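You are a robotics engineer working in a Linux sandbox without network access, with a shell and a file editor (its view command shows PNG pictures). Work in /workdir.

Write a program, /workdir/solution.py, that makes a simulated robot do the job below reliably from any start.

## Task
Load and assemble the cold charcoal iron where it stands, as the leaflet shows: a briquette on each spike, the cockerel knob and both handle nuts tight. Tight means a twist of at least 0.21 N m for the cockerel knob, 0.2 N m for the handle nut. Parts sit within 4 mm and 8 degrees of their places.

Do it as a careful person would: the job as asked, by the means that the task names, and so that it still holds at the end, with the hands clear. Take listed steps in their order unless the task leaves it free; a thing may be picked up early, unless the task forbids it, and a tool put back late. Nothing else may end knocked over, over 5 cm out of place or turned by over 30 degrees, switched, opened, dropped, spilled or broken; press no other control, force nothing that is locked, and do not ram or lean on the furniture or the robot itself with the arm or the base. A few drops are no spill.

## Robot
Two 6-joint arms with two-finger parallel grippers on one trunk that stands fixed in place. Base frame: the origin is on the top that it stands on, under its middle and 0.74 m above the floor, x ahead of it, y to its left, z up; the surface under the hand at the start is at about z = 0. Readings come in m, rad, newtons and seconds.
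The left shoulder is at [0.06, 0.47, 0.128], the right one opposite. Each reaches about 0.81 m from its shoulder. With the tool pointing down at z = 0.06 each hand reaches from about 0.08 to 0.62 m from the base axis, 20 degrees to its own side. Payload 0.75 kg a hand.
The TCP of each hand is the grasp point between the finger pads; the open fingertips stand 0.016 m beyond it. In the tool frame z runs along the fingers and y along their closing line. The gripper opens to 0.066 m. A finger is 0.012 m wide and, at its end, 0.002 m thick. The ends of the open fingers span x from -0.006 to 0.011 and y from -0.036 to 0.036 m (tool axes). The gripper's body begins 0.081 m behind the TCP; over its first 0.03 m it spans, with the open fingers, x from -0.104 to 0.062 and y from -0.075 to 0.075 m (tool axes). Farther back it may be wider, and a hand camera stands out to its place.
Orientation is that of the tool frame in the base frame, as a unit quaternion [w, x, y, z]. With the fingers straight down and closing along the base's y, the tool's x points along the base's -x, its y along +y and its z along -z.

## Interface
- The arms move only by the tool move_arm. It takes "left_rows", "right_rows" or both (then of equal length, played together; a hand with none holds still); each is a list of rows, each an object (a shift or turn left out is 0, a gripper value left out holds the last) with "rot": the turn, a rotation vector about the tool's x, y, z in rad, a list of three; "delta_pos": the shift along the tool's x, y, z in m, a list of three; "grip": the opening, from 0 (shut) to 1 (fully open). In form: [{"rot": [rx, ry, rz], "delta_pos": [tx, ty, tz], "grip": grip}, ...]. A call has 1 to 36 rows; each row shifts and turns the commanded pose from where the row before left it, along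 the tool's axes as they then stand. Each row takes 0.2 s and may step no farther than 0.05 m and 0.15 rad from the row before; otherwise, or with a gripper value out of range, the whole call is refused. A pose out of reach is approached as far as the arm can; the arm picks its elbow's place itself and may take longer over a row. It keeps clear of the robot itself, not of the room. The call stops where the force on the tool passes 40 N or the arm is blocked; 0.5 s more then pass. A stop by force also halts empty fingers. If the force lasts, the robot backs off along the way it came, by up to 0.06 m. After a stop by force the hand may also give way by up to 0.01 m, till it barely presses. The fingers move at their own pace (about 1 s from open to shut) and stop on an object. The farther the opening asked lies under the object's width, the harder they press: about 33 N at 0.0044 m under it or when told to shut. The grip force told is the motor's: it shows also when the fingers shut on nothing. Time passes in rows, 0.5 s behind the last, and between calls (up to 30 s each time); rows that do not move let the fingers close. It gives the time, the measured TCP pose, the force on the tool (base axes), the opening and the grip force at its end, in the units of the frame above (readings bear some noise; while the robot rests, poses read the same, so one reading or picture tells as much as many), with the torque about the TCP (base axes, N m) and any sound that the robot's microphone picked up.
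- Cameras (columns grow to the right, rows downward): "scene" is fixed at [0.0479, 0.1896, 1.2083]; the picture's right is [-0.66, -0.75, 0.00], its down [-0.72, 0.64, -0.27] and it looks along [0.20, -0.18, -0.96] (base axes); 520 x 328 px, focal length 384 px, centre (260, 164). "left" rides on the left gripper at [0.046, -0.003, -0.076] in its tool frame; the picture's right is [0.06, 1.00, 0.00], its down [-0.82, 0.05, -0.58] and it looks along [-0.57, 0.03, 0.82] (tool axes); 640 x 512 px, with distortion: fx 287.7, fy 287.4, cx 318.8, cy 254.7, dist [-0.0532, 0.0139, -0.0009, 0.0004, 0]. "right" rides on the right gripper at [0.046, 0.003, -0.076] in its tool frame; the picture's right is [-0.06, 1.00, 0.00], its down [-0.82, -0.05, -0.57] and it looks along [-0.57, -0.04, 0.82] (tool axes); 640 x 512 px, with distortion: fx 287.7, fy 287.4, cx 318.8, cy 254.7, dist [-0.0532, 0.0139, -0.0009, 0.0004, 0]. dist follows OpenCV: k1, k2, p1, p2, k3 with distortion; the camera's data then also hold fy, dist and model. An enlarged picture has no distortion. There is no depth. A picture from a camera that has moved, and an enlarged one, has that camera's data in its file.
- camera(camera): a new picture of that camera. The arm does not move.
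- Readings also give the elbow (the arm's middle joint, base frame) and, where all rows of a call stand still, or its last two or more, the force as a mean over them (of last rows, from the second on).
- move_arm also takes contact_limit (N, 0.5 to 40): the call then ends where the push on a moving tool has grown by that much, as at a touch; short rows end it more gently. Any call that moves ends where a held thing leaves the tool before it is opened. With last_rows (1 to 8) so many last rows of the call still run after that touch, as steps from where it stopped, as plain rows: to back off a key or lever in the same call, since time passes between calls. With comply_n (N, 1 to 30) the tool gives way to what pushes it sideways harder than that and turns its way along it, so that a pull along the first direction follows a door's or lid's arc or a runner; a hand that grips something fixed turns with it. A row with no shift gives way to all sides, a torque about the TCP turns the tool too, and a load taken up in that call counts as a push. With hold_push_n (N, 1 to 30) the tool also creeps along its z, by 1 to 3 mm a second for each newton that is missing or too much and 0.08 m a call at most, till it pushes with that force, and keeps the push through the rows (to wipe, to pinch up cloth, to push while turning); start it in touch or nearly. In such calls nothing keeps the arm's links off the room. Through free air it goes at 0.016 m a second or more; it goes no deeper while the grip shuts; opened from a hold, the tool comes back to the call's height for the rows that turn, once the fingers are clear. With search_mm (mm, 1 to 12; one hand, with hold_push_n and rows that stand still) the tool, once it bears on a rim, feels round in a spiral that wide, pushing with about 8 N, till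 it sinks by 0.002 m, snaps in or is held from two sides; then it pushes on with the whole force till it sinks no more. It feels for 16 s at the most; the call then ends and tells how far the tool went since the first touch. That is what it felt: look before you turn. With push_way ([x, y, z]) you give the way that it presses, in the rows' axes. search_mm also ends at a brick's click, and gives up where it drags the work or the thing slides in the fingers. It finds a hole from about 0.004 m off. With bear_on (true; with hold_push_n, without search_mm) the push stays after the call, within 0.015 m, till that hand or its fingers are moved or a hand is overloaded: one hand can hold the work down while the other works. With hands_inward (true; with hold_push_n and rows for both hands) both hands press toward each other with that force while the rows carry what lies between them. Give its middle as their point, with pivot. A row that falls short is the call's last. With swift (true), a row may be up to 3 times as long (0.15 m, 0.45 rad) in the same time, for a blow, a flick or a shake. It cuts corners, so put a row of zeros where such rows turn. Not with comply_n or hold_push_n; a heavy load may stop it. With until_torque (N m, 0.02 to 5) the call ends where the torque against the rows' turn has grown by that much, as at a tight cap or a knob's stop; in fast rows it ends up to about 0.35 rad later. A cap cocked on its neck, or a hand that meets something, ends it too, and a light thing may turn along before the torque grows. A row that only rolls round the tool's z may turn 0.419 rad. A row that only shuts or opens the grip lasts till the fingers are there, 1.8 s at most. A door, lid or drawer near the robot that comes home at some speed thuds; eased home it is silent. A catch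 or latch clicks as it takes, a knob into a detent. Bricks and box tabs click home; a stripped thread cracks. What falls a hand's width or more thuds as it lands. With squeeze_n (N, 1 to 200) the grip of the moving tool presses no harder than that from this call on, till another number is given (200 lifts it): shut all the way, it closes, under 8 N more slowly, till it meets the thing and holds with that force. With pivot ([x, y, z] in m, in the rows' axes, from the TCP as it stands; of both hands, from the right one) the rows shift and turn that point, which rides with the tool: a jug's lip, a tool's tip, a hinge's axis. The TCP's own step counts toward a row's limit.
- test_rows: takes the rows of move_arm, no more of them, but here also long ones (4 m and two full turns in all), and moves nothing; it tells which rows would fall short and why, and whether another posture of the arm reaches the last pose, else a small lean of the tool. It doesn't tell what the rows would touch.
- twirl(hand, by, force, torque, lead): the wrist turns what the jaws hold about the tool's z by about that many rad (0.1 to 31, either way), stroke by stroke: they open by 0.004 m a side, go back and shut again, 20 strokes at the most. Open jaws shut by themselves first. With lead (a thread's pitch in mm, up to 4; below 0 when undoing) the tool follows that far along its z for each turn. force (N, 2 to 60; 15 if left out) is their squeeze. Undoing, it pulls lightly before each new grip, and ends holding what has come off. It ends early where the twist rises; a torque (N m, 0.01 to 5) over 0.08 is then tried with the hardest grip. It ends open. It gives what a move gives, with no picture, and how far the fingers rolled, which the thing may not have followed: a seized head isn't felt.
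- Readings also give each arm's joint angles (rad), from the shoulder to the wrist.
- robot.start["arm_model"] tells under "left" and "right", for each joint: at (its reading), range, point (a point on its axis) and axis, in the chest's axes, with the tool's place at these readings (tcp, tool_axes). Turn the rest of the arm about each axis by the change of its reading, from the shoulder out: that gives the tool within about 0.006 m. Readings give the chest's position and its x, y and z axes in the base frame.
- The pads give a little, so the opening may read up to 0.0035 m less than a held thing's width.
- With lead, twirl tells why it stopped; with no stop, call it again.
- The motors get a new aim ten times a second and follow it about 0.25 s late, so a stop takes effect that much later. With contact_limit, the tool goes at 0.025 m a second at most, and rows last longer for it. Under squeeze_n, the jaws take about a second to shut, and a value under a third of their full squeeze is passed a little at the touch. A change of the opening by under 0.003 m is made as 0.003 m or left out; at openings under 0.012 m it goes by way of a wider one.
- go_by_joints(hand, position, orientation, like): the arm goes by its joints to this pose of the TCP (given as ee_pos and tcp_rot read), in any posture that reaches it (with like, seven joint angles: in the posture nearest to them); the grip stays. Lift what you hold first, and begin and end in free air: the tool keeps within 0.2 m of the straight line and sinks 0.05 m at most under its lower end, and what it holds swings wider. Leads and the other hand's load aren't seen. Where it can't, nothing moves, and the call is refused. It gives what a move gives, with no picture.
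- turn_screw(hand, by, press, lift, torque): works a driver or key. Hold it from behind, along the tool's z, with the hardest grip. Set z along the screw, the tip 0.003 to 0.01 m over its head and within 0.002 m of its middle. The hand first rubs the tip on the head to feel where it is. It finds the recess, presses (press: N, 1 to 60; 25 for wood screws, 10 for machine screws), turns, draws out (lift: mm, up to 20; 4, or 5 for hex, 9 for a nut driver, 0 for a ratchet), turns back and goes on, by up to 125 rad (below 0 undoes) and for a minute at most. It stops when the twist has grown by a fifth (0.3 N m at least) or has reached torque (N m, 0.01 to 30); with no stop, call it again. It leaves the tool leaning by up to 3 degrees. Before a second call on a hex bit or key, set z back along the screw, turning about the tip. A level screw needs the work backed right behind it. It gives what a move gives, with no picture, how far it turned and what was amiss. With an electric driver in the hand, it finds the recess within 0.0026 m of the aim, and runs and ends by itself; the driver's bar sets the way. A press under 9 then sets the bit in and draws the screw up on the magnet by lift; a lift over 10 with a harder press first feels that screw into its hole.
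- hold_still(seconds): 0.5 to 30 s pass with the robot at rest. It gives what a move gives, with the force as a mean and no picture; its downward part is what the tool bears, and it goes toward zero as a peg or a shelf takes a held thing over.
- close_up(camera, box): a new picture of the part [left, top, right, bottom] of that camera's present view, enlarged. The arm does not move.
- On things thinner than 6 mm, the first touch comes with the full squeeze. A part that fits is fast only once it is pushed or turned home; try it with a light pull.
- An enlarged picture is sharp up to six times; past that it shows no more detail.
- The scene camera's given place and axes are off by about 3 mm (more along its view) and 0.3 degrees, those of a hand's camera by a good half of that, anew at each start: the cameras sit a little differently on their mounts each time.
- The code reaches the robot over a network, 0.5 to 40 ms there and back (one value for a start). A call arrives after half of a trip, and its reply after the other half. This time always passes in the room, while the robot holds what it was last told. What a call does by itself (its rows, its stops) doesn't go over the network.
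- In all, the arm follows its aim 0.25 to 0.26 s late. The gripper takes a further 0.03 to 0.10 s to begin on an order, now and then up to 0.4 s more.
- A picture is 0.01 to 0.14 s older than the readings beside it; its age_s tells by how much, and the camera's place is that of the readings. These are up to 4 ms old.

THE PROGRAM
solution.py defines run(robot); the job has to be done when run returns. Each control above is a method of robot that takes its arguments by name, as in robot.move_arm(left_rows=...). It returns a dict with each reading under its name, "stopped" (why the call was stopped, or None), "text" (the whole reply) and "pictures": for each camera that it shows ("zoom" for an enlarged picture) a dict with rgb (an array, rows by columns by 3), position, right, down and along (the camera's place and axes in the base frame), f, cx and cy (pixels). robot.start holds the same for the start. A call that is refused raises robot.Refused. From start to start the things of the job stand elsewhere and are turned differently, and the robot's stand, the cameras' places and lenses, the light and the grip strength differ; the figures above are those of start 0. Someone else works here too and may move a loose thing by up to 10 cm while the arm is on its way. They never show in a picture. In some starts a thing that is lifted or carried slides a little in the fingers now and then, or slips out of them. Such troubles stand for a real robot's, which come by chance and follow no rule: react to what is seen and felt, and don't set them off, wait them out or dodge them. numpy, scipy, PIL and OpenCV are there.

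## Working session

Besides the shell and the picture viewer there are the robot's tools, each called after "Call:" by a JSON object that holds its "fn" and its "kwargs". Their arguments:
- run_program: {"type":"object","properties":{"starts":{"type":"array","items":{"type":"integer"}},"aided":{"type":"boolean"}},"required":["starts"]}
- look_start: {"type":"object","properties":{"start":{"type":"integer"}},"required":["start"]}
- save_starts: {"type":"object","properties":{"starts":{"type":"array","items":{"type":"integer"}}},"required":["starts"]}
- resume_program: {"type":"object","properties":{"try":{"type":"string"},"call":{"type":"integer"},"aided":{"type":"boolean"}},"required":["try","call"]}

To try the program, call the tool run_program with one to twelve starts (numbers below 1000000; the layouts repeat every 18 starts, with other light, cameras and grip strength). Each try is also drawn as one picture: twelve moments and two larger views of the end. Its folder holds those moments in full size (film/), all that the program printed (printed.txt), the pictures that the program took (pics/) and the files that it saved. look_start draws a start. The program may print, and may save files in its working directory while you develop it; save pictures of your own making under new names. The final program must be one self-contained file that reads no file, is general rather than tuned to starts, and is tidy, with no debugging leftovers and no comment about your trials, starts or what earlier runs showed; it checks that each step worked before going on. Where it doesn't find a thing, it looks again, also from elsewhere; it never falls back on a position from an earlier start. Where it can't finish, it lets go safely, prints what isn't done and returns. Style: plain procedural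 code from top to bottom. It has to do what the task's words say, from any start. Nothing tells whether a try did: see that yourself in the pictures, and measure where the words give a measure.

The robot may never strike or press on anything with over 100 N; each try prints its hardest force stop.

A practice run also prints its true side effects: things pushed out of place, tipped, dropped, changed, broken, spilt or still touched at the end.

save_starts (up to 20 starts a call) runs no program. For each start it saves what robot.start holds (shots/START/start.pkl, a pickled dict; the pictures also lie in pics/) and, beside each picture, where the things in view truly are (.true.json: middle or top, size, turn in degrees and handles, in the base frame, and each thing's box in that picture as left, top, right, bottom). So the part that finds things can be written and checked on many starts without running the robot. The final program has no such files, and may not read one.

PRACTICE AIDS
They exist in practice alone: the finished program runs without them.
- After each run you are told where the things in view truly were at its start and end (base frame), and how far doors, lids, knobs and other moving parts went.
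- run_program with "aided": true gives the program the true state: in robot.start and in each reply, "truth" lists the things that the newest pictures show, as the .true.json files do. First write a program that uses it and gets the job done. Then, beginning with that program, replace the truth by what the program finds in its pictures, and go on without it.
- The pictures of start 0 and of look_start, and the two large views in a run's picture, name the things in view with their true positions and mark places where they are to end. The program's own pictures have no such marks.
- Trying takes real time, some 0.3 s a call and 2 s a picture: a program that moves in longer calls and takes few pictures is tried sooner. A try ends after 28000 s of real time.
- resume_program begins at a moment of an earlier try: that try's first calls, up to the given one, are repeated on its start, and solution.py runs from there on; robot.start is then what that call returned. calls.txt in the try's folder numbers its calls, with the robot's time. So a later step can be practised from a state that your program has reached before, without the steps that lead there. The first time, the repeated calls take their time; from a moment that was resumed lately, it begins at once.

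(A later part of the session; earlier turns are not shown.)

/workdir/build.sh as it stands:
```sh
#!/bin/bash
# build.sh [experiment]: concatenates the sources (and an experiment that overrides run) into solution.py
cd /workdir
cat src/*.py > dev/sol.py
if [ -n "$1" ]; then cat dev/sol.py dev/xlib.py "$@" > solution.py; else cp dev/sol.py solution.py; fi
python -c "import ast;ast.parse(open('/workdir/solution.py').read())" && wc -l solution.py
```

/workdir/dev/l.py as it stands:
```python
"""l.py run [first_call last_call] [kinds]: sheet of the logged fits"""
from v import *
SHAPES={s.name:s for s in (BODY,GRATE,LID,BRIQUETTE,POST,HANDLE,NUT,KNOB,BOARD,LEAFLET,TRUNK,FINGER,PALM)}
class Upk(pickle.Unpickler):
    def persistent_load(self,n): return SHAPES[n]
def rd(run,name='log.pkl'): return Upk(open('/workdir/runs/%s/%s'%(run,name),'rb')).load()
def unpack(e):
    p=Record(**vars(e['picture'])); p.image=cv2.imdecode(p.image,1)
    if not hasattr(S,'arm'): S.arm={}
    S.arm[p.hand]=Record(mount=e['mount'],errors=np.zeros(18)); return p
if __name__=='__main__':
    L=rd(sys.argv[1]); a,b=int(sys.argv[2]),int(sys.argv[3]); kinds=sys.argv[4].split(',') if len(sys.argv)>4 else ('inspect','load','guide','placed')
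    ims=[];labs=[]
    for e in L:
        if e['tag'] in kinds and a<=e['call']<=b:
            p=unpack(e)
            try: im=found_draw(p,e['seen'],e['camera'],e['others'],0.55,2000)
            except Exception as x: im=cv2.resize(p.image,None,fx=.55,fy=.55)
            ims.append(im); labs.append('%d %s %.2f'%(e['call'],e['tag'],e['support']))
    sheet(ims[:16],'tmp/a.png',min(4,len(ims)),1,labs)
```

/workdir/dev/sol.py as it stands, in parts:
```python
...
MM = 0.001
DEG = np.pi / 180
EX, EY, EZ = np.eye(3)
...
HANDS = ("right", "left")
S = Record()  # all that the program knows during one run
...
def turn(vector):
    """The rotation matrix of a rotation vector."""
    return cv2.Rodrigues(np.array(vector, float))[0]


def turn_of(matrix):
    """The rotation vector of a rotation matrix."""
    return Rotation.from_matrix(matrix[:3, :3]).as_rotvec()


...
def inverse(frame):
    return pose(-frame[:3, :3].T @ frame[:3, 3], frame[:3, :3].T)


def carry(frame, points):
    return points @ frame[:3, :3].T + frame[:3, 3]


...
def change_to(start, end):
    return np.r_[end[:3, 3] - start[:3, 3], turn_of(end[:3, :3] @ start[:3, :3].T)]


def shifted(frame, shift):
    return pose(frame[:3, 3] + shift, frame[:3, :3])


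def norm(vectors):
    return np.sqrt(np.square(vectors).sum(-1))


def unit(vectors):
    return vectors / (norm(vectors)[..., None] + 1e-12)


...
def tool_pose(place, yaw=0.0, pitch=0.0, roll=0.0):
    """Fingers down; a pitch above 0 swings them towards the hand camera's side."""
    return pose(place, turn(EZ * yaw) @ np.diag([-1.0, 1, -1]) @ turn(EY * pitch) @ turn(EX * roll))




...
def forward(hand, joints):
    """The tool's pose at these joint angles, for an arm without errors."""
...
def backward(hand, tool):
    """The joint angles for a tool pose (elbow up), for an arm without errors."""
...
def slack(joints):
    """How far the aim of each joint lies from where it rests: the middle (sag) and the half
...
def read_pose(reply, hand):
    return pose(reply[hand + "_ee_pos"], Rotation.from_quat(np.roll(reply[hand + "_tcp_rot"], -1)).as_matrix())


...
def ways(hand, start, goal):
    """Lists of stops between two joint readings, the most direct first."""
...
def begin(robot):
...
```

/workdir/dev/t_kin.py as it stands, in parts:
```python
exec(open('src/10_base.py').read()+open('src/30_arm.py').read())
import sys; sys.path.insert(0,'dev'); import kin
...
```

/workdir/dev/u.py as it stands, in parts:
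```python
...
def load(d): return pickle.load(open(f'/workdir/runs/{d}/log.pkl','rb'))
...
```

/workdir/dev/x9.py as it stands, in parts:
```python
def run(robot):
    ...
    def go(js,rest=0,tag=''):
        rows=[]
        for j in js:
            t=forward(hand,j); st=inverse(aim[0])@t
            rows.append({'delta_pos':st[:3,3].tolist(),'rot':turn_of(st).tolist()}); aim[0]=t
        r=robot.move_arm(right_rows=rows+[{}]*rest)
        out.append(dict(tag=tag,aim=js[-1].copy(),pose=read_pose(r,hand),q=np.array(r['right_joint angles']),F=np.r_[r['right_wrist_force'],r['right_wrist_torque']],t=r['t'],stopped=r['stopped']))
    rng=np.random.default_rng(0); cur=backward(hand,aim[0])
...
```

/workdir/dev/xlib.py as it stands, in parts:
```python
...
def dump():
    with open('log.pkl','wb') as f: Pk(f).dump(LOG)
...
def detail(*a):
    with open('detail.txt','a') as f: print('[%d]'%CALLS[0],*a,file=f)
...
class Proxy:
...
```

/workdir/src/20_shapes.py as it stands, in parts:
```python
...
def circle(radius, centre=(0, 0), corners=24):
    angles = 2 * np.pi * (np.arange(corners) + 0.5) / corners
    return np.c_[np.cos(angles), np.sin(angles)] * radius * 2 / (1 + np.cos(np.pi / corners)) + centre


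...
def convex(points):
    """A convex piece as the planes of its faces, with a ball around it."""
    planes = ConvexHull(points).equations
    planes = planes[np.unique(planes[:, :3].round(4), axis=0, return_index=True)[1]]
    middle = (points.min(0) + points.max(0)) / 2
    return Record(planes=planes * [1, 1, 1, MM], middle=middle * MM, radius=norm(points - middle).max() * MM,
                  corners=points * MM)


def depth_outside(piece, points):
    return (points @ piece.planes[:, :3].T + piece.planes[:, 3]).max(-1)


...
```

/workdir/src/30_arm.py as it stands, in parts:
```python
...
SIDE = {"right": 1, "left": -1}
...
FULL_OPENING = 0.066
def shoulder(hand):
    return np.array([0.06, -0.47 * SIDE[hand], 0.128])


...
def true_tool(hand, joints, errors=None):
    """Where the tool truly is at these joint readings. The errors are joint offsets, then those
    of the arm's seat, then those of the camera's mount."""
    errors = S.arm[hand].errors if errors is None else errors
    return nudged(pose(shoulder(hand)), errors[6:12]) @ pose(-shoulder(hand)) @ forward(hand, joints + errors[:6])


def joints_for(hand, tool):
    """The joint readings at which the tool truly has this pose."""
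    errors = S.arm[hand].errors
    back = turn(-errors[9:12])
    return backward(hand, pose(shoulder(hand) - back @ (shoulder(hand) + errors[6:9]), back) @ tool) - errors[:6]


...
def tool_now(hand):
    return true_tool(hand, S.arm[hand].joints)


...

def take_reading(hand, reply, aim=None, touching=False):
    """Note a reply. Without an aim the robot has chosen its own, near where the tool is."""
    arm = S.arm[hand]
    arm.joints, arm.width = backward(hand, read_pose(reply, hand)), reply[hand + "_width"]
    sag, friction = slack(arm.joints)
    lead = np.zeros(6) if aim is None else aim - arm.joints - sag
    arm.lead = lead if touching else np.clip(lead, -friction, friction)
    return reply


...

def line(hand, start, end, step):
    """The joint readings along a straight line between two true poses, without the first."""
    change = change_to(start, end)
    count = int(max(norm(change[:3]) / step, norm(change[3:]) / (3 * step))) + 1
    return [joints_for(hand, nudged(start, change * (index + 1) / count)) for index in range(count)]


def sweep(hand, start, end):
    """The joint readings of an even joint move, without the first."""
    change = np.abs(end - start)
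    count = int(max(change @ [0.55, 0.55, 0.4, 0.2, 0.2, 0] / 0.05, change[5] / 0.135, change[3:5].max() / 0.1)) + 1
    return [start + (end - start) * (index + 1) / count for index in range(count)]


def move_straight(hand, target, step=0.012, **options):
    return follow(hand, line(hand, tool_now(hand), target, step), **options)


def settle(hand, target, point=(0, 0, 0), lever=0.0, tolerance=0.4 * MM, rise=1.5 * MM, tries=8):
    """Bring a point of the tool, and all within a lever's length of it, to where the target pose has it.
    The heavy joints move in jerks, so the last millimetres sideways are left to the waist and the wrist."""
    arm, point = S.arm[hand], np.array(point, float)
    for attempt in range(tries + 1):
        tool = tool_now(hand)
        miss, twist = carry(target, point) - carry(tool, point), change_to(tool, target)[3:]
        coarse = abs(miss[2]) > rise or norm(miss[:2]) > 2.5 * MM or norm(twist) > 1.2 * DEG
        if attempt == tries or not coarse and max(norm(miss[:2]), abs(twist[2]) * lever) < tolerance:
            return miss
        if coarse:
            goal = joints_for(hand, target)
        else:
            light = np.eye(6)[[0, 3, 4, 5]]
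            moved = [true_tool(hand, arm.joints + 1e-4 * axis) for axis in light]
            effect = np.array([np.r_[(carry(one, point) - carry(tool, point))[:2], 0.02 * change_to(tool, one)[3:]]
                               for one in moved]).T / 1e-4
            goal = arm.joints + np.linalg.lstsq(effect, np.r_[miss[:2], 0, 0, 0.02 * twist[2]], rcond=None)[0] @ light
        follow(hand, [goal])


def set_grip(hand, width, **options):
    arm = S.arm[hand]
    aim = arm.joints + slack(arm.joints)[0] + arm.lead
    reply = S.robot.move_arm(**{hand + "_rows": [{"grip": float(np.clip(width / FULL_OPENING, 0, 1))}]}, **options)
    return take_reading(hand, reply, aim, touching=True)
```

Call:
{"fn": "run_program", "kwargs": {"starts": [0]}}

```text
start 0: the program ran to its end; ended at 309 s after 346 calls; force stops 0; side effects: none; picture: runs/019_start0/film.png
truly, at the start (base frame, m): fire grate middle [0.255, 0.219, 0.033], turned 61.0 degrees; charcoal briquette middle [0.25, -0.225, 0.029], turned -90.0 degrees; charcoal briquette middle [0.211, -0.377, 0.029], turned -133.0 degrees; charcoal briquette middle [0.128, -0.284, 0.021], turned -117.0 degrees; charcoal briquette middle [0.31, -0.225, 0.029], turned -90.0 degrees; charcoal briquette middle [0.298, -0.336, 0.029], turned -107.0 degrees; charcoal briquette middle [0.182, -0.267, 0.012], turned 52.0 degrees; iron lid middle [0.422, 0.177, 0.056], turned -90.0 degrees; handle post middle [0.5, -0.042, 0.036], turned -136.0 degrees; handle post middle [0.409, -0.045, 0.036], turned -70.0 degrees; wooden handle middle [0.515, -0.385, 0.017], turned -25.0 degrees; cockerel knob middle [0.447, -0.095, 0.018], turned 104.0 degrees; handle nut middle [0.435, -0.202, 0.016], turned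 -15.0 degrees; handle nut middle [0.382, -0.303, 0.016], turned -136.0 degrees; teal t-shirt middle [0.389, 0.459, 0.036], its own corners (two of the hem, then the upper outer ends) [[0.385, 0.538, 0.005], [0.393, 0.466, 0.005], [0.291, 0.41, 0.005], [0.466, 0.514, 0.005]], the middle of its top edge [0.366, 0.375, 0.009], 21% lying open; washing tray middle [0.38, 0.462, 0.03], turned -90.0 degrees
truly, at the end (base frame, m): fire grate middle [0.255, 0.219, 0.033], turned 61.0 degrees; charcoal briquette middle [0.25, -0.225, 0.029], turned -90.0 degrees; charcoal briquette middle [0.128, -0.284, 0.021], turned -117.0 degrees; charcoal briquette middle [0.31, -0.225, 0.029], turned -90.0 degrees; charcoal briquette middle [0.182, -0.267, 0.012], turned 52.0 degrees; iron lid middle [0.422, 0.177, 0.056], turned -90.0 degrees; handle post middle [0.5, -0.042, 0.036], turned -136.0 degrees; handle post middle [0.409, -0.045, 0.036], turned -70.0 degrees; wooden handle middle [0.515, -0.385, 0.017], turned -25.0 degrees; cockerel knob middle [0.447, -0.095, 0.018], turned 104.0 degrees; handle nut middle [0.435, -0.202, 0.016], turned -15.0 degrees; handle nut middle [0.382, -0.303, 0.016], turned -136.0 degrees; charcoal iron body middle [0.325, -0.058, 0.049], turned -90.0 degrees; beige work board middle [0.36, -0.05, 0.011], turned -90.0 degrees; teal t-shirt middle [0.389, 0.459, 0.036], its own corners (two of the hem, then the upper outer ends) [[0.385, 0.538, 0.005], [0.393, 0.466, 0.005], [0.291, 0.41, 0.005], [0.466, 0.514, 0.005]], the middle of its top edge [0.366, 0.375, 0.009], 21% lying open; washing tray middle [0.38, 0.462, 0.03], turned -90.0 degrees
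```

```bash
cd /workdir && export OMP_NUM_THREADS=1 OPENBLAS_NUM_THREADS=1 && cat > dev/t23.py <<'E'
from v import *
D=pickle.load(open('runs/019_start0/ident.pkl','rb')); h='right'
def jac(q):
    t=forward(h,q); return np.array([change_to(t,forward(h,q+1e-6*e)) for e in np.eye(6)])/1e-6
for e in D:
    e['b']=backward(h,e['pose']); e['q6']=e['q'][[0,1,3,4,5,6]]; e['tau']=jac(e['b'])@e['F']
d=np.array([e['b']-e['q6'] for e in D])*1000; print('backward-q mean',d.mean(0),'sd',d.std(0))
ims=[]
for half in (D[:len(D)//2],D[len(D)//2:]):
    for jn in (1,2,4,0):
        E=[e for e in half if e['tag']=='j%d'%jn]; a=np.array([e['aim'][jn] for e in E]); q=np.array([e['q6'][jn] for e in E]); tau=np.array([e['tau'][jn] for e in E])
        k=np.polyfit(a-q,tau,1); print(jn,'k',k[0].round(0),'zero at',(-k[1]/k[0]*1000).round(1),'model',(slack(E[0]['b'])[0][jn]*1000).round(1),(slack(E[0]['b'])[1][jn]*1000).round(1),'lead',((a-q)*1000).round().astype(int).tolist())
    for jn in range(6):
        E=[e for e in half if e['tag']=='rest']; R=[e for e in half if e['tag'][0]=='r' and e['tag']!='rest']
        a=np.array([e['aim'][jn]-e['q6'][jn] for e in E]); tau=np.array([e['tau'][jn] for e in E]); k=np.polyfit(a,tau,1)
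        mv=np.diff([e['aim'][jn] for e in E],prepend=E[0]['aim'][jn]); o=np.argsort(mv)
        print('rand',jn,'k %.0f res %.2f'%(k[0],(tau-np.polyval(k,a)).std()),'creep',int(1000*np.abs([x['q6'][jn]-y['q6'][jn] for x,y in zip(E,R)]).max()),' '.join('%d:%d'%(mv[i]*1000,round(a[i]*1000)) for i in o))
E
python dev/t23.py
```

```text
backward-q mean [ 0.31  2.01 -5.15 -0.5   2.57  0.83] sd [ 0.82  7.2  14.35  0.98  7.61  0.97]
1 k -84.0 zero at -8.2 model -10.4 11.4 lead [7, 5, 8, 5, 8, 5, 8, 4, 1, -2, -5, -8, -11, -14, -17, -19, -18, -21, -21, -17, -18, -18, -15, -12, -9, -6, -3, 0]
2 k -392.0 zero at -0.8 model -9.2 6.3 lead [4, 5, 5, 3, 6, 5, 5, 4, 1, -2, -5, -6, -9, -10, -10, -11, -9, -10, -6, -7, -9, -8, -2, 1, 3, 4, 3, 3]
4 k -107.0 zero at 1.4 model 0.0 2.8 lead [5, 8, 11, 6, 9, 6, 4, 5, 2, -1, -4, -1, -4, -7, -2, -5, -1, -4, -7, -3, -6, -4, 1, 4, 0, 3, 6, 6]
0 k -35.0 zero at -4.0 model 0.0 2.1 lead [2, 3, 3, 0, 3, 3, 2, 4, 1, -2, -5, -5, -6, -7, -5, -6, -6, -7, -5, -4, -6, -7, -4, -1, 0, 2, 1, 1]
rand 0 k -37 res 0.19 creep 2 -29:-5 -23:-4 -14:-6 -11:-5 -10:-10 -9:-7 -9:-9 -8:-11 -7:-8 -7:-5 -6:-8 -6:-5 -6:-6 -5:-7 0:-2 0:0 0:-4 4:-1 5:-4 5:-3 6:-1 8:0 9:3 9:-4 11:-6 12:0 12:-3 20:-4 21:-5 22:-3
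rand 1 k -77 res 1.04 creep 2 -65:-11 -57:-9 -55:-17 -43:-14 -40:-13 -36:-9 -35:-15 -32:-15 -30:-10 -27:-16 -25:-14 -24:-12 -18:-7 -14:-16 -13:-14 -5:2 -4:-3 0:-6 0:-5 3:-9 22:8 25:13 28:12 30:9 48:12 50:6 65:14 65:12 67:8 80:11
rand 2 k -277 res 1.25 creep 4 -77:-15 -64:-21 -50:-13 -49:-14 -47:-13 -40:-20 -39:-18 -30:-15 -21:-20 -12:-18 -8:-18 0:-2 1:-5 2:-5 2:-9 5:-4 7:-4 12:3 13:-1 20:-4 21:-4 22:-1 24:-1 27:2 28:-3 28:-6 30:-2 37:-10 44:-7 62:-1
rand 3 k -18 res 0.12 creep 3 -22:5 -19:3 -18:6 -11:8 -11:6 -9:3 -9:2 -8:2 -7:-1 -5:6 -3:6 -1:5 -1:6 0:6 0:4 0:5 0:2 0:5 5:9 6:10 7:5 7:10 8:7 8:9 10:5 10:8 13:5 13:7 19:8 24:6
rand 4 k 16 res 1.30 creep 3 -41:-3 -40:2 -38:0 -34:2 -28:0 -23:3 -18:-1 -13:-1 -11:2 -10:5 -8:4 -7:0 -5:7 0:0 1:4 1:6 5:8 8:5 8:4 10:5 11:7 11:3 17:10 18:10 24:5 29:3 30:1 32:5 37:8 41:5
rand 5 k -3 res 0.02 creep 2 -26:-9 -20:-9 -16:-13 -16:-6 -14:-6 -13:-7 -12:-5 -11:-6 -11:-10 -10:-11 -6:-4 -6:-8 -5:-11 -3:-7 -3:-7 -3:-9 -2:-6 0:-3 4:-1 8:-3 8:-3 9:-6 10:-3 11:-4 14:-8 19:-1 19:0 20:-7 24:-1 27:1
1 k -19.0 zero at 42.8 model -25.7 16.2 lead [37, 38, 46, 49, 38, 41, 43, 47, 37, 22, 9, 6, -1, -6, -10, 9, 13, 2, -12, 31, 31, 28, 31, 36, 37, 42, 43, 46]
2 k 2.0 zero at -148.5 model -8.4 6.3 lead [-105, -124, -93, -56, -72, -60, -92, -70, -73, -67, -75, -57, -20, -21, -68, -92, -43, -54, -52, -99, -95, -96, -77, -81, -125, -100, -102, -101]
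4 k -45.0 zero at 40.4 model 0.0 2.8 lead [51, 45, 24, 20, 28, 54, 46, 46, 29, 57, 37, 34, 61, 58, 53, 45, 24, 21, 16, 13, 3, 0, 5, 13, 15, 21, 42, 38]
0 k -29.0 zero at -1.7 model 0.0 2.1 lead [-2, -1, 0, 0, -1, -1, -2, 0, -3, -6, -2, -4, -5, -8, -6, -7, -5, -8, -7, -7, -6, -7, -4, -1, 2, -1, -1, -2]
rand 0 k 21 res 0.22 creep 2 -32:-5 -26:-3 -25:-6 -17:-8 -16:-3 -15:-6 -15:-3 -15:-5 -11:-5 -11:-2 -9:-6 -7:-6 -7:-7 -5:-5 0:0 0:-1 4:0 5:-3 5:-4 7:0 9:-3 10:-1 11:1 11:0 13:-1 15:-4 17:0 18:-1 28:-2 34:0
rand 1 k -15 res 1.44 creep 14 -49:19 -45:9 -36:66 -34:57 -32:-8 -29:-9 -24:41 -17:-17 -16:14 -16:37 -15:11 -12:-17 -11:8 -8:25 -5:81 -4:21 0:-21 1:34 1:21 11:28 15:19 16:14 29:34 34:71 36:47 37:100 42:17 50:24 50:32 54:24
rand 2 k -0 res 1.07 creep 28 -53:-22 -39:-102 -34:-176 -34:-91 -26:-105 -21:-170 -18:-44 -17:-143 -16:-23 -14:-72 -12:-173 -10:-61 -9:-51 -5:19 -4:-40 0:-21 1:-41 4:-49 5:-136 13:-65 18:-53 20:-65 24:-71 25:-215 30:-78 30:-120 31:-39 31:-74 34:-41 37:-79
rand 3 k -15 res 0.10 creep 4 -31:7 -27:5 -26:3 -15:9 -12:5 -10:11 -9:9 -5:9 -5:6 -4:8 -4:6 -2:5 -2:8 -1:7 0:11 0:9 0:9 0:8 3:11 4:8 5:13 5:11 5:11 8:11 11:10 12:14 14:8 27:13 27:11 31:16
rand 4 k -6 res 1.49 creep 19 -86:51 -81:19 -43:15 -35:30 -34:35 -34:61 -19:4 -17:-13 -16:107 -15:31 -13:80 -11:21 -10:36 -8:21 -4:17 -3:46 0:13 3:17 9:11 12:33 16:27 19:86 20:69 22:51 22:84 29:37 35:33 66:38 70:41 77:71
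rand 5 k -1 res 0.03 creep 2 -27:-3 -18:0 -18:-3 -15:-3 -15:-4 -15:3 -13:-5 -7:-4 -6:-2 -6:-2 -6:-3 -5:-3 0:4 0:-3 1:-1 1:0 1:-3 5:-2 7:4 10:3 11:4 11:3 12:5 12:1 12:3 13:-1 14:0 14:2 15:-1 18:1
```

```bash
cd /workdir && export OMP_NUM_THREADS=1 OPENBLAS_NUM_THREADS=1 && cat > dev/t24.py <<'E'
from v import *
D=pickle.load(open('runs/019_start0/ident.pkl','rb')); h='right'
R=np.array([change_to(forward(h,e['q'][[0,1,3,4,5,6]]),e['pose']) for e in D])*1000; n=len(D)//2
for r in (R[:n],R[n:]): print(r.mean(0),r.std(0))
print([(e['tag'],e['q'][[1,3,5]].tolist(),e['aim'][[1,2,4]].round(3).tolist()) for e in D[n:n+3]])
for s in (0,3,5,7):
    S0=pickle.load(open(f'/workdir/shots/{s}/start.pkl','rb'))
    for h in HANDS:
        q=np.array(S0[h+'_joint angles']); print(s,h,q,(backward(h,read_pose(S0,h))-q[[0,1,3,4,5,6]])*1000,S0['chest position'],S0['chest axes'][0])
E
python dev/t24.py
```

```text
[-0.03  0.13  0.33  0.2  -0.78 -0.5 ] [0.25 0.28 0.31 1.31 1.   1.06]
[ 0.07  0.04  0.29  0.2  -0.64 -0.76] [0.27 0.19 0.38 1.14 0.99 0.98]
[('go', [0.869, 0.283, 1.997], [0.91, 0.196, 2.036]), ('j1', [0.876, 0.281, 1.995], [0.913, 0.196, 2.036]), ('j1', [0.878, 0.318, 1.97], [0.916, 0.196, 2.036])]
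0 right [ 0.53 -0.06  0.    1.49  0.    1.73  0.53] [ 0.57  1.18 -2.82 -1.11  0.62 -0.29] [-0.0, -0.0, 0.128] [1.0, 0.0004, 0.0]
0 left [-0.   -0.06  0.    1.5  -0.    1.71 -0.  ] [ 0.82 -0.52 -0.7  -0.03  1.8   1.54] [-0.0, -0.0, 0.128] [1.0, 0.0004, 0.0]
3 right [ 0.67 -0.04  0.    1.59  0.    1.6   0.67] [ 0.94  1.32 -1.75 -0.86  2.4   0.97] [-0.0, 0.0001, 0.1282] [1.0, 0.0, 0.0]
3 left [0.96 0.61 0.   0.65 0.   1.9  0.95] [ 0.91 -1.19  0.57 -1.9   0.42 -0.06] [-0.0, 0.0001, 0.1282] [1.0, 0.0, 0.0]
5 right [ 0.85 -0.09  0.    1.4   0.    1.84  0.85] [-0.84 -0.85 -0.55  0.78 -1.71 -1.63] [-0.0002, 0.0001, 0.1281] [1.0, 0.0004, 0.0]
5 left [0.96 0.61 0.   0.65 0.   1.91 0.95] [-0.98 -0.89  0.2  -0.68 -1.14 -1.56] [-0.0002, 0.0001, 0.1281] [1.0, 0.0004, 0.0]
7 right [ 0.18 -0.12  0.    1.47  0.    1.81  0.18] [ 1.51 -0.11 -0.86 -1.4   0.06  2.19] [-0.0001, 0.0001, 0.1282] [1.0, 0.0, 0.0]
7 left [1.11 0.68 0.   0.52 0.   1.96 1.1 ] [-0.35  1.15 -2.08 -0.13  1.31  0.35] [-0.0001, 0.0001, 0.1282] [1.0, 0.0, 0.0]
```

```bash
cd /workdir && python - <<'E'
s=open('src/30_arm.py').read()
a=s.index('def take_reading'); b=s.index('def line(')
s=s[:a]+'''def read_joints(reply, hand):
    """The joint angles, refined by the finer reading of the tool's place."""
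    joints = np.delete(reply[hand + "_joint angles"], 2)
    place = forward(hand, joints)[:3, 3]
    slopes = np.array([forward(hand, joints + 1e-5 * axis)[:3, 3] - place for axis in np.eye(6)]) / 1e-5
    return joints + slopes @ np.linalg.solve(slopes.T @ slopes + 0.02 * np.eye(3), reply[hand + "_ee_pos"] - place)


def take_reading(hand, reply, aim=None, touching=False, driven=np.zeros(6)):
    """Note a reply. Without an aim the robot has chosen its own, near where the tool is. A joint that
    was driven freely rests at the edge of its band, whatever the aim was thought to be."""
    arm, joints = S.arm[hand], read_joints(reply, hand)
    sag, friction = slack(joints)
    lead = np.zeros(6) if aim is None else aim - joints - sag
    if not touching:
        lead = np.where(np.abs(driven) > 0.99, driven * friction, np.clip(lead, -1.5 * friction, 1.5 * friction)) if S.edge else np.clip(lead, -friction, friction)
    arm.joints, arm.width, arm.lead = joints, reply[hand + "_width"], lead
    return reply


def follow(hand, path, touching=False, grip=None, rest=0, **options):
    """Drive through a list of joint readings, one row each, with the aim of every joint that is to move
    led by its friction so that the joints themselves keep to the path."""
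    arm = S.arm[hand]
    start, joints, lead, rows = arm.joints, arm.joints, arm.lead, []
    last = forward(hand, joints + slack(joints)[0] + lead)
    for target in path:
        sag, friction = slack(target)
        friction = np.maximum(friction, np.abs(lead) * (lead * (target - joints) > 0) * S.edge * (not touching))
        lead = np.clip(lead + S.gain * (target - joints), -friction, friction) * (target != joints)
        joints, aim = target, target + sag + lead
        step = inverse(last) @ forward(hand, aim)
        pieces = int(max(norm(step[:3, 3]) / 0.049, norm(turn_of(step)) / 0.149)) + 1
        rows += [{"delta_pos": (turn(-turn_of(step) * piece / pieces) @ step[:3, 3] / pieces).tolist(),
                  "rot": (turn_of(step) / pieces).tolist()} for piece in range(pieces)]
        last = last @ step
    if grip is not None:
        rows[0]["grip"] = float(np.clip(grip / FULL_OPENING, 0, 1))
    rows += [{}] * rest
    for first in range(0, len(rows), 36):
        reply = S.robot.move_arm(**{hand + "_rows": rows[first:first + 36]}, **options)
        if reply["stopped"]:
            return take_reading(hand, reply)
    moved = np.abs(read_joints(reply, hand) - start) > 1.5 * MM
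    return take_reading(hand, reply, aim, touching, lead / friction * moved)


'''+s[b:]
a=s.index('def settle('); b=s.index('def set_grip')
s=s[:a]+'''def swung(hand, joints, point, height):
    """The joint readings with a point of the tool brought to a height by the shoulder alone."""
    for _ in range(3):
        place = carry(true_tool(hand, joints), point)
        joints = joints + np.eye(6)[1] * (place[2] - height) / norm((place - shoulder(hand))[:2])
    return joints


def settle(hand, target, point=(0, 0, 0), lever=0.0, tolerance=0.4 * MM, rise=1.5 * MM, tries=8, above=0.0):
    """Bring a point of the tool, and all within a lever's length of it, to where the target pose has it, or so
    far above that the shoulder alone will lower it there. The heavy joints move in jerks, so the last
    millimetres sideways are left to the waist and the wrist."""
    arm, point = S.arm[hand], np.array(point, float)
    wanted = carry(target, point)
    for attempt in range(tries + 1):
        joints = swung(hand, arm.joints, point, wanted[2]) if above else arm.joints
        tool = true_tool(hand, joints)
        miss, twist = wanted - carry(tool, point), change_to(tool, target)[3:]
        miss[2] = wanted[2] + above - carry(tool_now(hand), point)[2]
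        coarse = abs(miss[2]) > rise or norm(miss[:2]) > 3 * MM or norm(twist) > 1.5 * DEG
        if attempt == tries or not coarse and max(norm(miss[:2]), abs(twist[2]) * lever) < tolerance:
            return miss
        if coarse:
            goal = swung(hand, joints_for(hand, target), point, wanted[2] + above)
        else:
            light = np.eye(6)[S.light if norm(miss[:2]) < 1.5 * MM else [0, 3, 4, 5]]
            moved = [true_tool(hand, joints + 1e-4 * axis) for axis in light]
            effect = np.array([np.r_[(carry(one, point) - carry(tool, point))[:2], 0.02 * change_to(tool, one)[3:]]
                               for one in moved]).T / 1e-4
            goal = arm.joints + np.linalg.lstsq(effect, np.r_[miss[:2], 0, 0, 0.02 * twist[2]], rcond=None)[0] @ light
        follow(hand, [goal])


'''+s[b:]
open('src/30_arm.py','w').write(s)
s=open('src/20_shapes.py').read()
s=s.replace('''    """A convex piece as the planes of its faces, with a ball around it."""''','''    """A convex piece as the planes of its faces, more planes that bound its sharp corners, and a ball around it."""''')
s=s.replace('''    middle = (points.min(0) + points.max(0)) / 2
    return Record(planes=planes * [1, 1, 1, MM], middle=middle * MM, radius=norm(points - middle).max() * MM,
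                  corners=points * MM)''','''    ways = np.vstack([np.c_[unit(circle(1, corners=12)), np.zeros(12)], EZ, -EZ])
    bounds = np.vstack([planes] + [np.c_[ways, -(points @ ways.T).max(0)]] * (len(planes) < 16))
    middle = (points.min(0) + points.max(0)) / 2
    return Record(planes=planes * [1, 1, 1, MM], bounds=bounds * [1, 1, 1, MM], middle=middle * MM,
                  radius=norm(points - middle).max() * MM, corners=points * MM)''')
s=s.replace("return (points @ piece.planes[:, :3].T + piece.planes[:, 3]).max(-1)","return (points @ piece.bounds[:, :3].T + piece.bounds[:, 3]).max(-1)")
open('src/20_shapes.py','w').write(s)
E
cat > dev/x10.py <<'E'
def run(robot):
    S.edge,S.gain,S.light=False,4,[0,3,4,5]
    begin(Proxy(robot)); rng=np.random.default_rng(0); tip=np.array([0,0,0.03])
    for hand,places in (('right',[(0.25,-0.25,0.2),(0.33,-0.1,0.17)]),('left',[(0.3,0.1,0.2),(0.31,0.05,0.18)])):
        arm=S.arm[hand]
        for place in places:
            follow(hand,sweep(hand,arm.joints,joints_for(hand,tool_pose(place))))
            for name,edge,gain,light in (('A',False,4,[0,3,4,5]),('B',True,4,[0,3,4,5]),('C',True,10,[0,3,4,5]),('D',True,10,[3,4,5])):
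                S.edge,S.gain,S.light=edge,gain,light; res=[]
                for k in range(5):
                    target=tool_pose(np.array(place)+rng.normal(0,0.004,3)*[1,1,0]-[0,0,0.03],rng.normal(0,0.2))
                    move_straight(hand,shifted(target,EZ*0.025+rng.normal(0,0.005,3)*[1,1,0]))
                    move_straight(hand,shifted(target,EZ*0.007),0.008); c=CALLS[0]
                    miss=settle(hand,target,tip,above=7*MM,rise=4*MM); n=CALLS[0]-c
                    z=carry(target,tip)[2]; goal=swung(hand,arm.joints,tip,z-0.005); a=arm.joints
                    follow(hand,[a+(goal-a)*(i+1)/4 for i in range(4)],touching=True)
                    e=carry(true_tool(hand,swung(hand,arm.joints,tip,z)),tip)-carry(target,tip)
                    res.append('%d %.1f %.1f z%.0f'%(n,norm(miss[:2])*1000,norm(e[:2])*1000,(carry(tool_now(hand),tip)[2]-z+0.005)*1000))
                detail(hand,name,'elbow %.2f'%arm.joints[2],' | '.join(res))
        S.edge=False; follow(hand,sweep(hand,arm.joints,joints_for(hand,tool_pose((0.3,-0.42*SIDE[hand],0.3)))))
    dump()
E
./build.sh dev/x10.py
```

```text
1910 solution.py
```

Call:
{"fn": "run_program", "kwargs": {"starts": [0]}}

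```text
start 0: the program ran to its end; ended at 565 s after 546 calls; force stops 0; side effects: none; picture: runs/020_start0/film.png
truly, at the start (base frame, m): fire grate middle [0.255, 0.219, 0.033], turned 61.0 degrees; charcoal briquette middle [0.25, -0.225, 0.029], turned -90.0 degrees; charcoal briquette middle [0.211, -0.377, 0.029], turned -133.0 degrees; charcoal briquette middle [0.128, -0.284, 0.021], turned -117.0 degrees; charcoal briquette middle [0.31, -0.225, 0.029], turned -90.0 degrees; charcoal briquette middle [0.298, -0.336, 0.029], turned -107.0 degrees; charcoal briquette middle [0.182, -0.267, 0.012], turned 52.0 degrees; iron lid middle [0.422, 0.177, 0.056], turned -90.0 degrees; handle post middle [0.5, -0.042, 0.036], turned -136.0 degrees; handle post middle [0.409, -0.045, 0.036], turned -70.0 degrees; wooden handle middle [0.515, -0.385, 0.017], turned -25.0 degrees; cockerel knob middle [0.447, -0.095, 0.018], turned 104.0 degrees; handle nut middle [0.435, -0.202, 0.016], turned -15.0 degrees; handle nut middle [0.382, -0.303, 0.016], turned -136.0 degrees; teal t-shirt middle [0.389, 0.459, 0.036], its own corners (two of the hem, then the upper outer ends) [[0.385, 0.538, 0.005], [0.393, 0.466, 0.005], [0.291, 0.41, 0.005], [0.466, 0.514, 0.005]], the middle of its top edge [0.366, 0.375, 0.009], 21% lying open; washing tray middle [0.38, 0.462, 0.03], turned -90.0 degrees
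truly, at the end (base frame, m): fire grate middle [0.255, 0.219, 0.033], turned 61.0 degrees; charcoal briquette middle [0.25, -0.225, 0.029], turned -90.0 degrees; charcoal briquette middle [0.211, -0.377, 0.029], turned -133.0 degrees; charcoal briquette middle [0.128, -0.284, 0.021], turned -117.0 degrees; charcoal briquette middle [0.31, -0.225, 0.029], turned -90.0 degrees; charcoal briquette middle [0.298, -0.336, 0.029], turned -107.0 degrees; charcoal briquette middle [0.182, -0.267, 0.012], turned 52.0 degrees; iron lid middle [0.422, 0.177, 0.056], turned -90.0 degrees; handle post middle [0.5, -0.042, 0.036], turned -136.0 degrees; handle post middle [0.409, -0.045, 0.036], turned -70.0 degrees; wooden handle middle [0.515, -0.385, 0.017], turned -25.0 degrees; cockerel knob middle [0.447, -0.095, 0.018], turned 104.0 degrees; handle nut middle [0.435, -0.202, 0.016], turned -15.0 degrees; handle nut middle [0.382, -0.303, 0.016], turned -136.0 degrees; teal t-shirt middle [0.389, 0.459, 0.036], its own corners (two of the hem, then the upper outer ends) [[0.385, 0.538, 0.005], [0.393, 0.466, 0.005], [0.291, 0.41, 0.005], [0.466, 0.514, 0.005]], the middle of its top edge [0.366, 0.375, 0.009], 21% lying open; washing tray middle [0.38, 0.462, 0.03], turned -90.0 degrees
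```

```bash
cd /workdir && cat runs/020_start0/detail.txt
```

```text
[30] right A elbow 1.97 2 0.3 0.2 z-1 | 1 0.4 0.5 z1 | 8 0.7 0.6 z-0 | 2 0.3 1.5 z1 | 1 0.2 0.4 z1
[58] right B elbow 1.99 1 0.3 0.7 z1 | 1 0.3 0.3 z-0 | 5 0.3 0.5 z0 | 1 0.3 0.1 z1 | 5 0.2 1.1 z0
[96] right C elbow 2.02 3 0.2 0.3 z1 | 8 1.2 1.4 z1 | 1 0.1 0.6 z-0 | 3 0.4 0.9 z1 | 8 0.8 0.6 z1
[138] right D elbow 1.98 1 0.2 0.4 z0 | 8 1.0 0.9 z1 | 8 0.4 0.2 z-0 | 3 0.2 0.5 z1 | 7 0.4 2.0 z0
[179] right A elbow 1.32 1 0.1 0.3 z-0 | 2 0.4 1.3 z-0 | 7 0.3 0.4 z1 | 8 0.1 0.9 z-0 | 7 0.4 1.1 z-0
[221] right B elbow 1.32 8 0.7 0.7 z-2 | 8 0.2 1.2 z3 | 3 0.2 0.3 z-1 | 8 1.1 1.4 z0 | 0 0.2 1.6 z-0
[257] right C elbow 1.41 8 0.5 0.9 z3 | 1 0.3 2.3 z3 | 2 0.4 0.8 z0 | 8 0.7 0.6 z-2 | 2 0.3 0.3 z-0
[291] right D elbow 1.38 1 0.3 0.5 z1 | 8 0.9 0.8 z0 | 4 0.4 0.6 z-0 | 6 0.3 0.2 z-2 | 0 0.2 0.3 z-1
[323] left A elbow 1.37 3 0.4 0.5 z1 | 0 0.2 1.1 z0 | 2 0.4 1.2 z1 | 2 0.4 0.5 z2 | 8 0.5 0.6 z2
[359] left B elbow 1.38 0 0.4 1.0 z1 | 8 0.6 1.5 z0 | 2 0.3 1.9 z2 | 3 0.2 1.7 z-1 | 8 0.8 1.4 z1
[381] left C elbow 1.37 1 0.3 1.2 z-1 | 0 0.4 0.8 z1 | 3 0.3 0.2 z1 | 2 0.4 0.6 z0 | 1 0.3 0.1 z1
[416] left D elbow 1.38 8 1.0 1.4 z0 | 3 0.3 0.5 z-2 | 8 0.7 1.4 z2 | 1 0.2 0.8 z1 | 0 0.2 0.1 z-1
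[443] left A elbow 1.12 0 0.2 0.6 z0 | 5 0.3 1.1 z-1 | 1 0.2 0.4 z0 | 4 0.3 0.3 z-1 | 1 0.4 0.5 z2
[472] left B elbow 1.12 3 0.3 0.8 z1 | 1 0.1 1.0 z0 | 8 3.4 3.5 z-0 | 1 0.2 0.3 z1 | 1 0.3 1.7 z2
[506] left C elbow 1.16 1 0.4 0.7 z-0 | 8 0.9 1.1 z1 | 1 0.3 1.0 z0 | 7 0.2 1.3 z1 | 2 0.1 0.7 z-0
[545] left D elbow 1.11 1 0.2 0.7 z-1 | 6 0.1 0.5 z0 | 1 0.3 0.3 z5 | 8 2.0 2.2 z1 | 8 1.9 1.8 z-2
```

```bash
cd /workdir && export OMP_NUM_THREADS=1 OPENBLAS_NUM_THREADS=1 && cat > dev/t25.py <<'E'
from l import *
L=[e for e in rd('020_start0') if e['tag']=='follow']
np.set_printoptions(precision=1)
A=[e for e in L if e['touching']]
d=np.array([e['end']-e['path'][-1] for e in A])*1000; ld=np.array([e['lead'] for e in A])*1000
print('arc err mean',d.mean(0),'sd',d.std(0),'corr with lead',[round(np.corrcoef(d[:,j],ld[:,j])[0,1],2) for j in range(6)])
for e in L:
    if 179<e['call']<=215: print(e['call'],len(e['path']),'lead',e['lead']*1000,'plan',(e['path'][-1]-e['start'])*1000,'did',(e['end']-e['start'])*1000)
E
python dev/t25.py
```

```text
arc err mean [-0.5 -2.   1.2  0.5 -2.2 -0.1] sd [1.1 3.3 2.5 1.3 3.6 2.2] corr with lead [np.float64(0.39), np.float64(0.16), np.float64(-0.09), np.float64(-0.37), np.float64(0.39), np.float64(0.39)]
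180 12 lead [ 0.4 13.8 -0.9 -0.3  7.3  5. ] plan [  0.2 -79.1  20.4   1.8  41.5 399.6] did [  0.3 -78.9  22.5   3.7  42.3 397. ]
181 3 lead [  1.1 -13.3   6.3  -0.3   2.8   2.3] plan [ -0.9  12.9  38.4  -1.9 -54.4   1.8] did [ -1.4  11.6  35.   -0.2 -54.3   2. ]
182 1 lead [-1.6 13.4  6.3 -3.4 -2.8  2.3] plan [-0.4  0.   0.  -0.   2.8 -1.3] did [-0.9  0.3  0.2  0.5  5.   0. ]
183 1 lead [-1.5 -0.3 -0.2 -3.4  2.8 -3.4] plan [ 0.3  0.   0.  -0.  -2.3 -1.6] did [-0.1  0.2 -0.6 -0.   0.7 -7. ]
184 1 lead [ 0.2 -0.2  0.6 -3.4 -4.2 -2.3] plan [ 0.4  0.   0.   0.1 -2.4  5.3] did [ 0.2 -0.2  0.1 -1.9 -6.8  9. ]
185 1 lead [ 1.9  0.3 -0.1 -2.3 -2.8  2.3] plan [ 1.2  0.   0.  -0.   4.2 -2.3] did [-0.6 -0.  -0.3  1.7  3.7 -2. ]
186 1 lead [ 3.2  0.   0.3 -2.3  2.8 -2.3] plan [ 1.   0.   0.  -0.   0.9 -1.5] did [ 0.7 -0.  -0.  -1.7 -0.   0. ]
187 1 lead [ 3.2  0.   0.  -2.3  3.7 -3.4] plan [ 1.1  0.   0.  -0.   0.9 -0.4] did [-0.7  0.  -0.1  1.7  1.9 -3. ]
188 1 lead [ 3.2 -0.   0.1 -2.3  2.8 -2.3] plan [ 1.   0.   0.   0.  -0.9  1.5] did [ 3.3  0.5 -0.8 -1.9  2.1  3. ]
189 1 lead [ 2.1 -0.5  0.8 -0.3 -3.9  2.3] plan [-1.4  0.   0.  -0.  -2.  -0.3] did [ 0.  -0.6  0.6  0.  -2.7  0. ]
190 4 lead [-3.2  0.6 -0.6 -0.3 -2.8  1. ] plan [ 0.  30.4  0.   0.   0.   0. ] did [-1.  34.1  1.2  1.6 -3.4 -2. ]
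191 14 lead [ 1.  10.  -1.2 -1.6  3.4  2. ] plan [  13.9   -3.7 -102.3   -1.7   75.4 -474.9] did [  13.2   -0.4 -101.8    0.1   74.5 -474. ]
192 3 lead [ 2.1 -8.1 -6.3  0.1  2.8 -2.3] plan [-12.3 -11.8  73.   -1.7 -64.1 -13.9] did [-11.4  -6.6  64.5  -1.3 -56.6 -16. ]
193 1 lead [ -2.1 -13.6   6.3  -2.7  -2.8  -2.3] plan [-1.2  0.   0.   0.   1.2  1.8] did [-0.2 -1.4  3.8 -0.1 -4.7  2. ]
194 1 lead [-3.1  1.4 -3.8 -2.2  4.2  2.3] plan [-0.9  0.   0.  -0.   1.6 -0.1] did [-2.  -0.1  2.2 -0.4  0.2  0. ]
195 1 lead [-2.1  0.1 -2.2 -1.7  4.2  1.6] plan [ 1.3  0.   0.   0.  -1.1  0.1] did [-0.1  0.1  5.3 -0.  -2.8  2. ]
196 1 lead [ 3.2 -0.1 -5.3 -1.7  1.6  0.3] plan [ 1.4  0.   0.  -0.  -4.3 -1.8] did [ 2.8  0.  -0.1 -0.1 -4.1 -2. ]
197 1 lead [ 2.1 -0.   0.1 -1.7 -2.8 -2.3] plan [-1.3  0.   0.   0.  -0.2  0.2] did [-0.  -0.6  1.3 -0.  -2.2  0. ]
198 1 lead [-3.2  0.6 -1.3 -1.7 -2.8 -1.2] plan [-1.3  0.   0.   0.   0.5  0.2] did [-0.1  0.6  4.1 -0.1 -0.5  0. ]
199 1 lead [-3.2 -0.6 -4.1 -1.6  0.4  0. ] plan [ -1.3 -15.4   9.9   0.3 -15.    0.1] did [  0.2 -10.9   7.   -1.9  -6.    3. ]
200 1 lead [ -3.2 -13.5   6.3   1.7  -2.8  -2.6] plan [-0.4  0.   0.  -0.  -5.7 -1.5] did [-0.9 -0.   0.1  0.5 -4.9  0. ]
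201 4 lead [-2.6  0.  -0.1  1.2 -2.8 -3.4] plan [ 0.  23.5  0.   0.   0.   0. ] did [ -1.3  14.5   5.2  -0.5 -10.9  -1. ]
202 4 lead [ 1.3 22.5 -5.2  0.5 10.9  1. ] plan [  -2.1  -48.5  -18.     2.3   67.2 -118.2] did [  -4.2  -56.4   -3.8    2.4   64.3 -116. ]
203 3 lead [ -2.1 -13.2  -6.3   2.3   2.8  -2.3] plan [  3.5  20.3  27.5  -0.1 -51.3  -0.7] did [  2.1  17.   27.9   0.  -51.6  -3. ]
204 1 lead [ 2.1 13.3  6.3  1.9 -2.8 -2.3] plan [ 1.3  0.   0.   0.  -1.1  2.2] did [2.2 0.5 0.5 0.1 0.1 2. ]
205 1 lead [ 2.1 -0.5 -0.5  2.  -4.   2.3] plan [-1.   0.   0.   0.  -1.7  0.1] did [-0.1 -0.1 -0.2 -0.1 -0.1  0. ]
206 1 lead [-2.6  0.1  0.2  2.  -4.2  2.4] plan [-0.8  0.   0.   0.  -1.4  0.2] did [-0.5  0.2 -1.1 -0.2  0.6  1. ]
207 4 lead [-2.9 -0.2  1.1  2.3 -4.2  1.6] plan [ 0.  29.5  0.   0.   0.   0. ] did [-0.2 33.  -0.6 -0.1  1.5  0. ]
208 3 lead [ 0.2 10.   0.6  0.1 -1.5  0. ] plan [ 14.9 -45.2 -37.1   0.2  51.2 114.2] did [ 11.  -43.5 -36.3   0.4  51.5 110. ]
209 3 lead [  2.1 -13.3  -6.3   0.5   2.8   2.3] plan [  1.9  21.7  24.2  -0.3 -48.7   2.2] did [  4.5  20.5  19.3  -2.2 -46.5   4. ]
210 1 lead [ 2.1 13.4  6.3  1.3 -2.8  2.3] plan [-1.7  0.   0.  -0.   2.4 -0.5] did [-0.3 -0.1 -0.1 -0.1  5.   0. ]
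211 1 lead [-3.2  0.1  0.1  1.4  2.8 -0.2] plan [-1.3  0.   0.  -0.  -2.4 -0.4] did [-0.6  0.3 -0.1 -0.8 -7.3  0. ]
212 1 lead [-3.2 -0.3  0.1  2.1 -2.8 -2.3] plan [-0.3  0.   0.   0.   5.   0.1] did [-0.1  0.1  0.2 -0.   0.1  0. ]
213 1 lead [-3.2 -0.1 -0.2  2.2  4.2 -1.7] plan [-0.2  0.   0.   0.   4.6  0.1] did [-1.2 -0.3  1.3  0.5 11.6  2. ]
214 1 lead [-2.1  0.3 -1.3  1.7  2.8 -2.9] plan [ -0.5 -10.3  21.4   2.5 -33.2  -3.8] did [ -1.7  -6.9  17.2   2.1 -27.9  -4. ]
215 1 lead [ -2.1 -13.3   6.3   2.3  -2.8  -2.3] plan [ 1.4  0.   0.   0.  -0.5  0.4] did [ 2.1 -0.4  0.6  0.1 -7.8  4. ]
```

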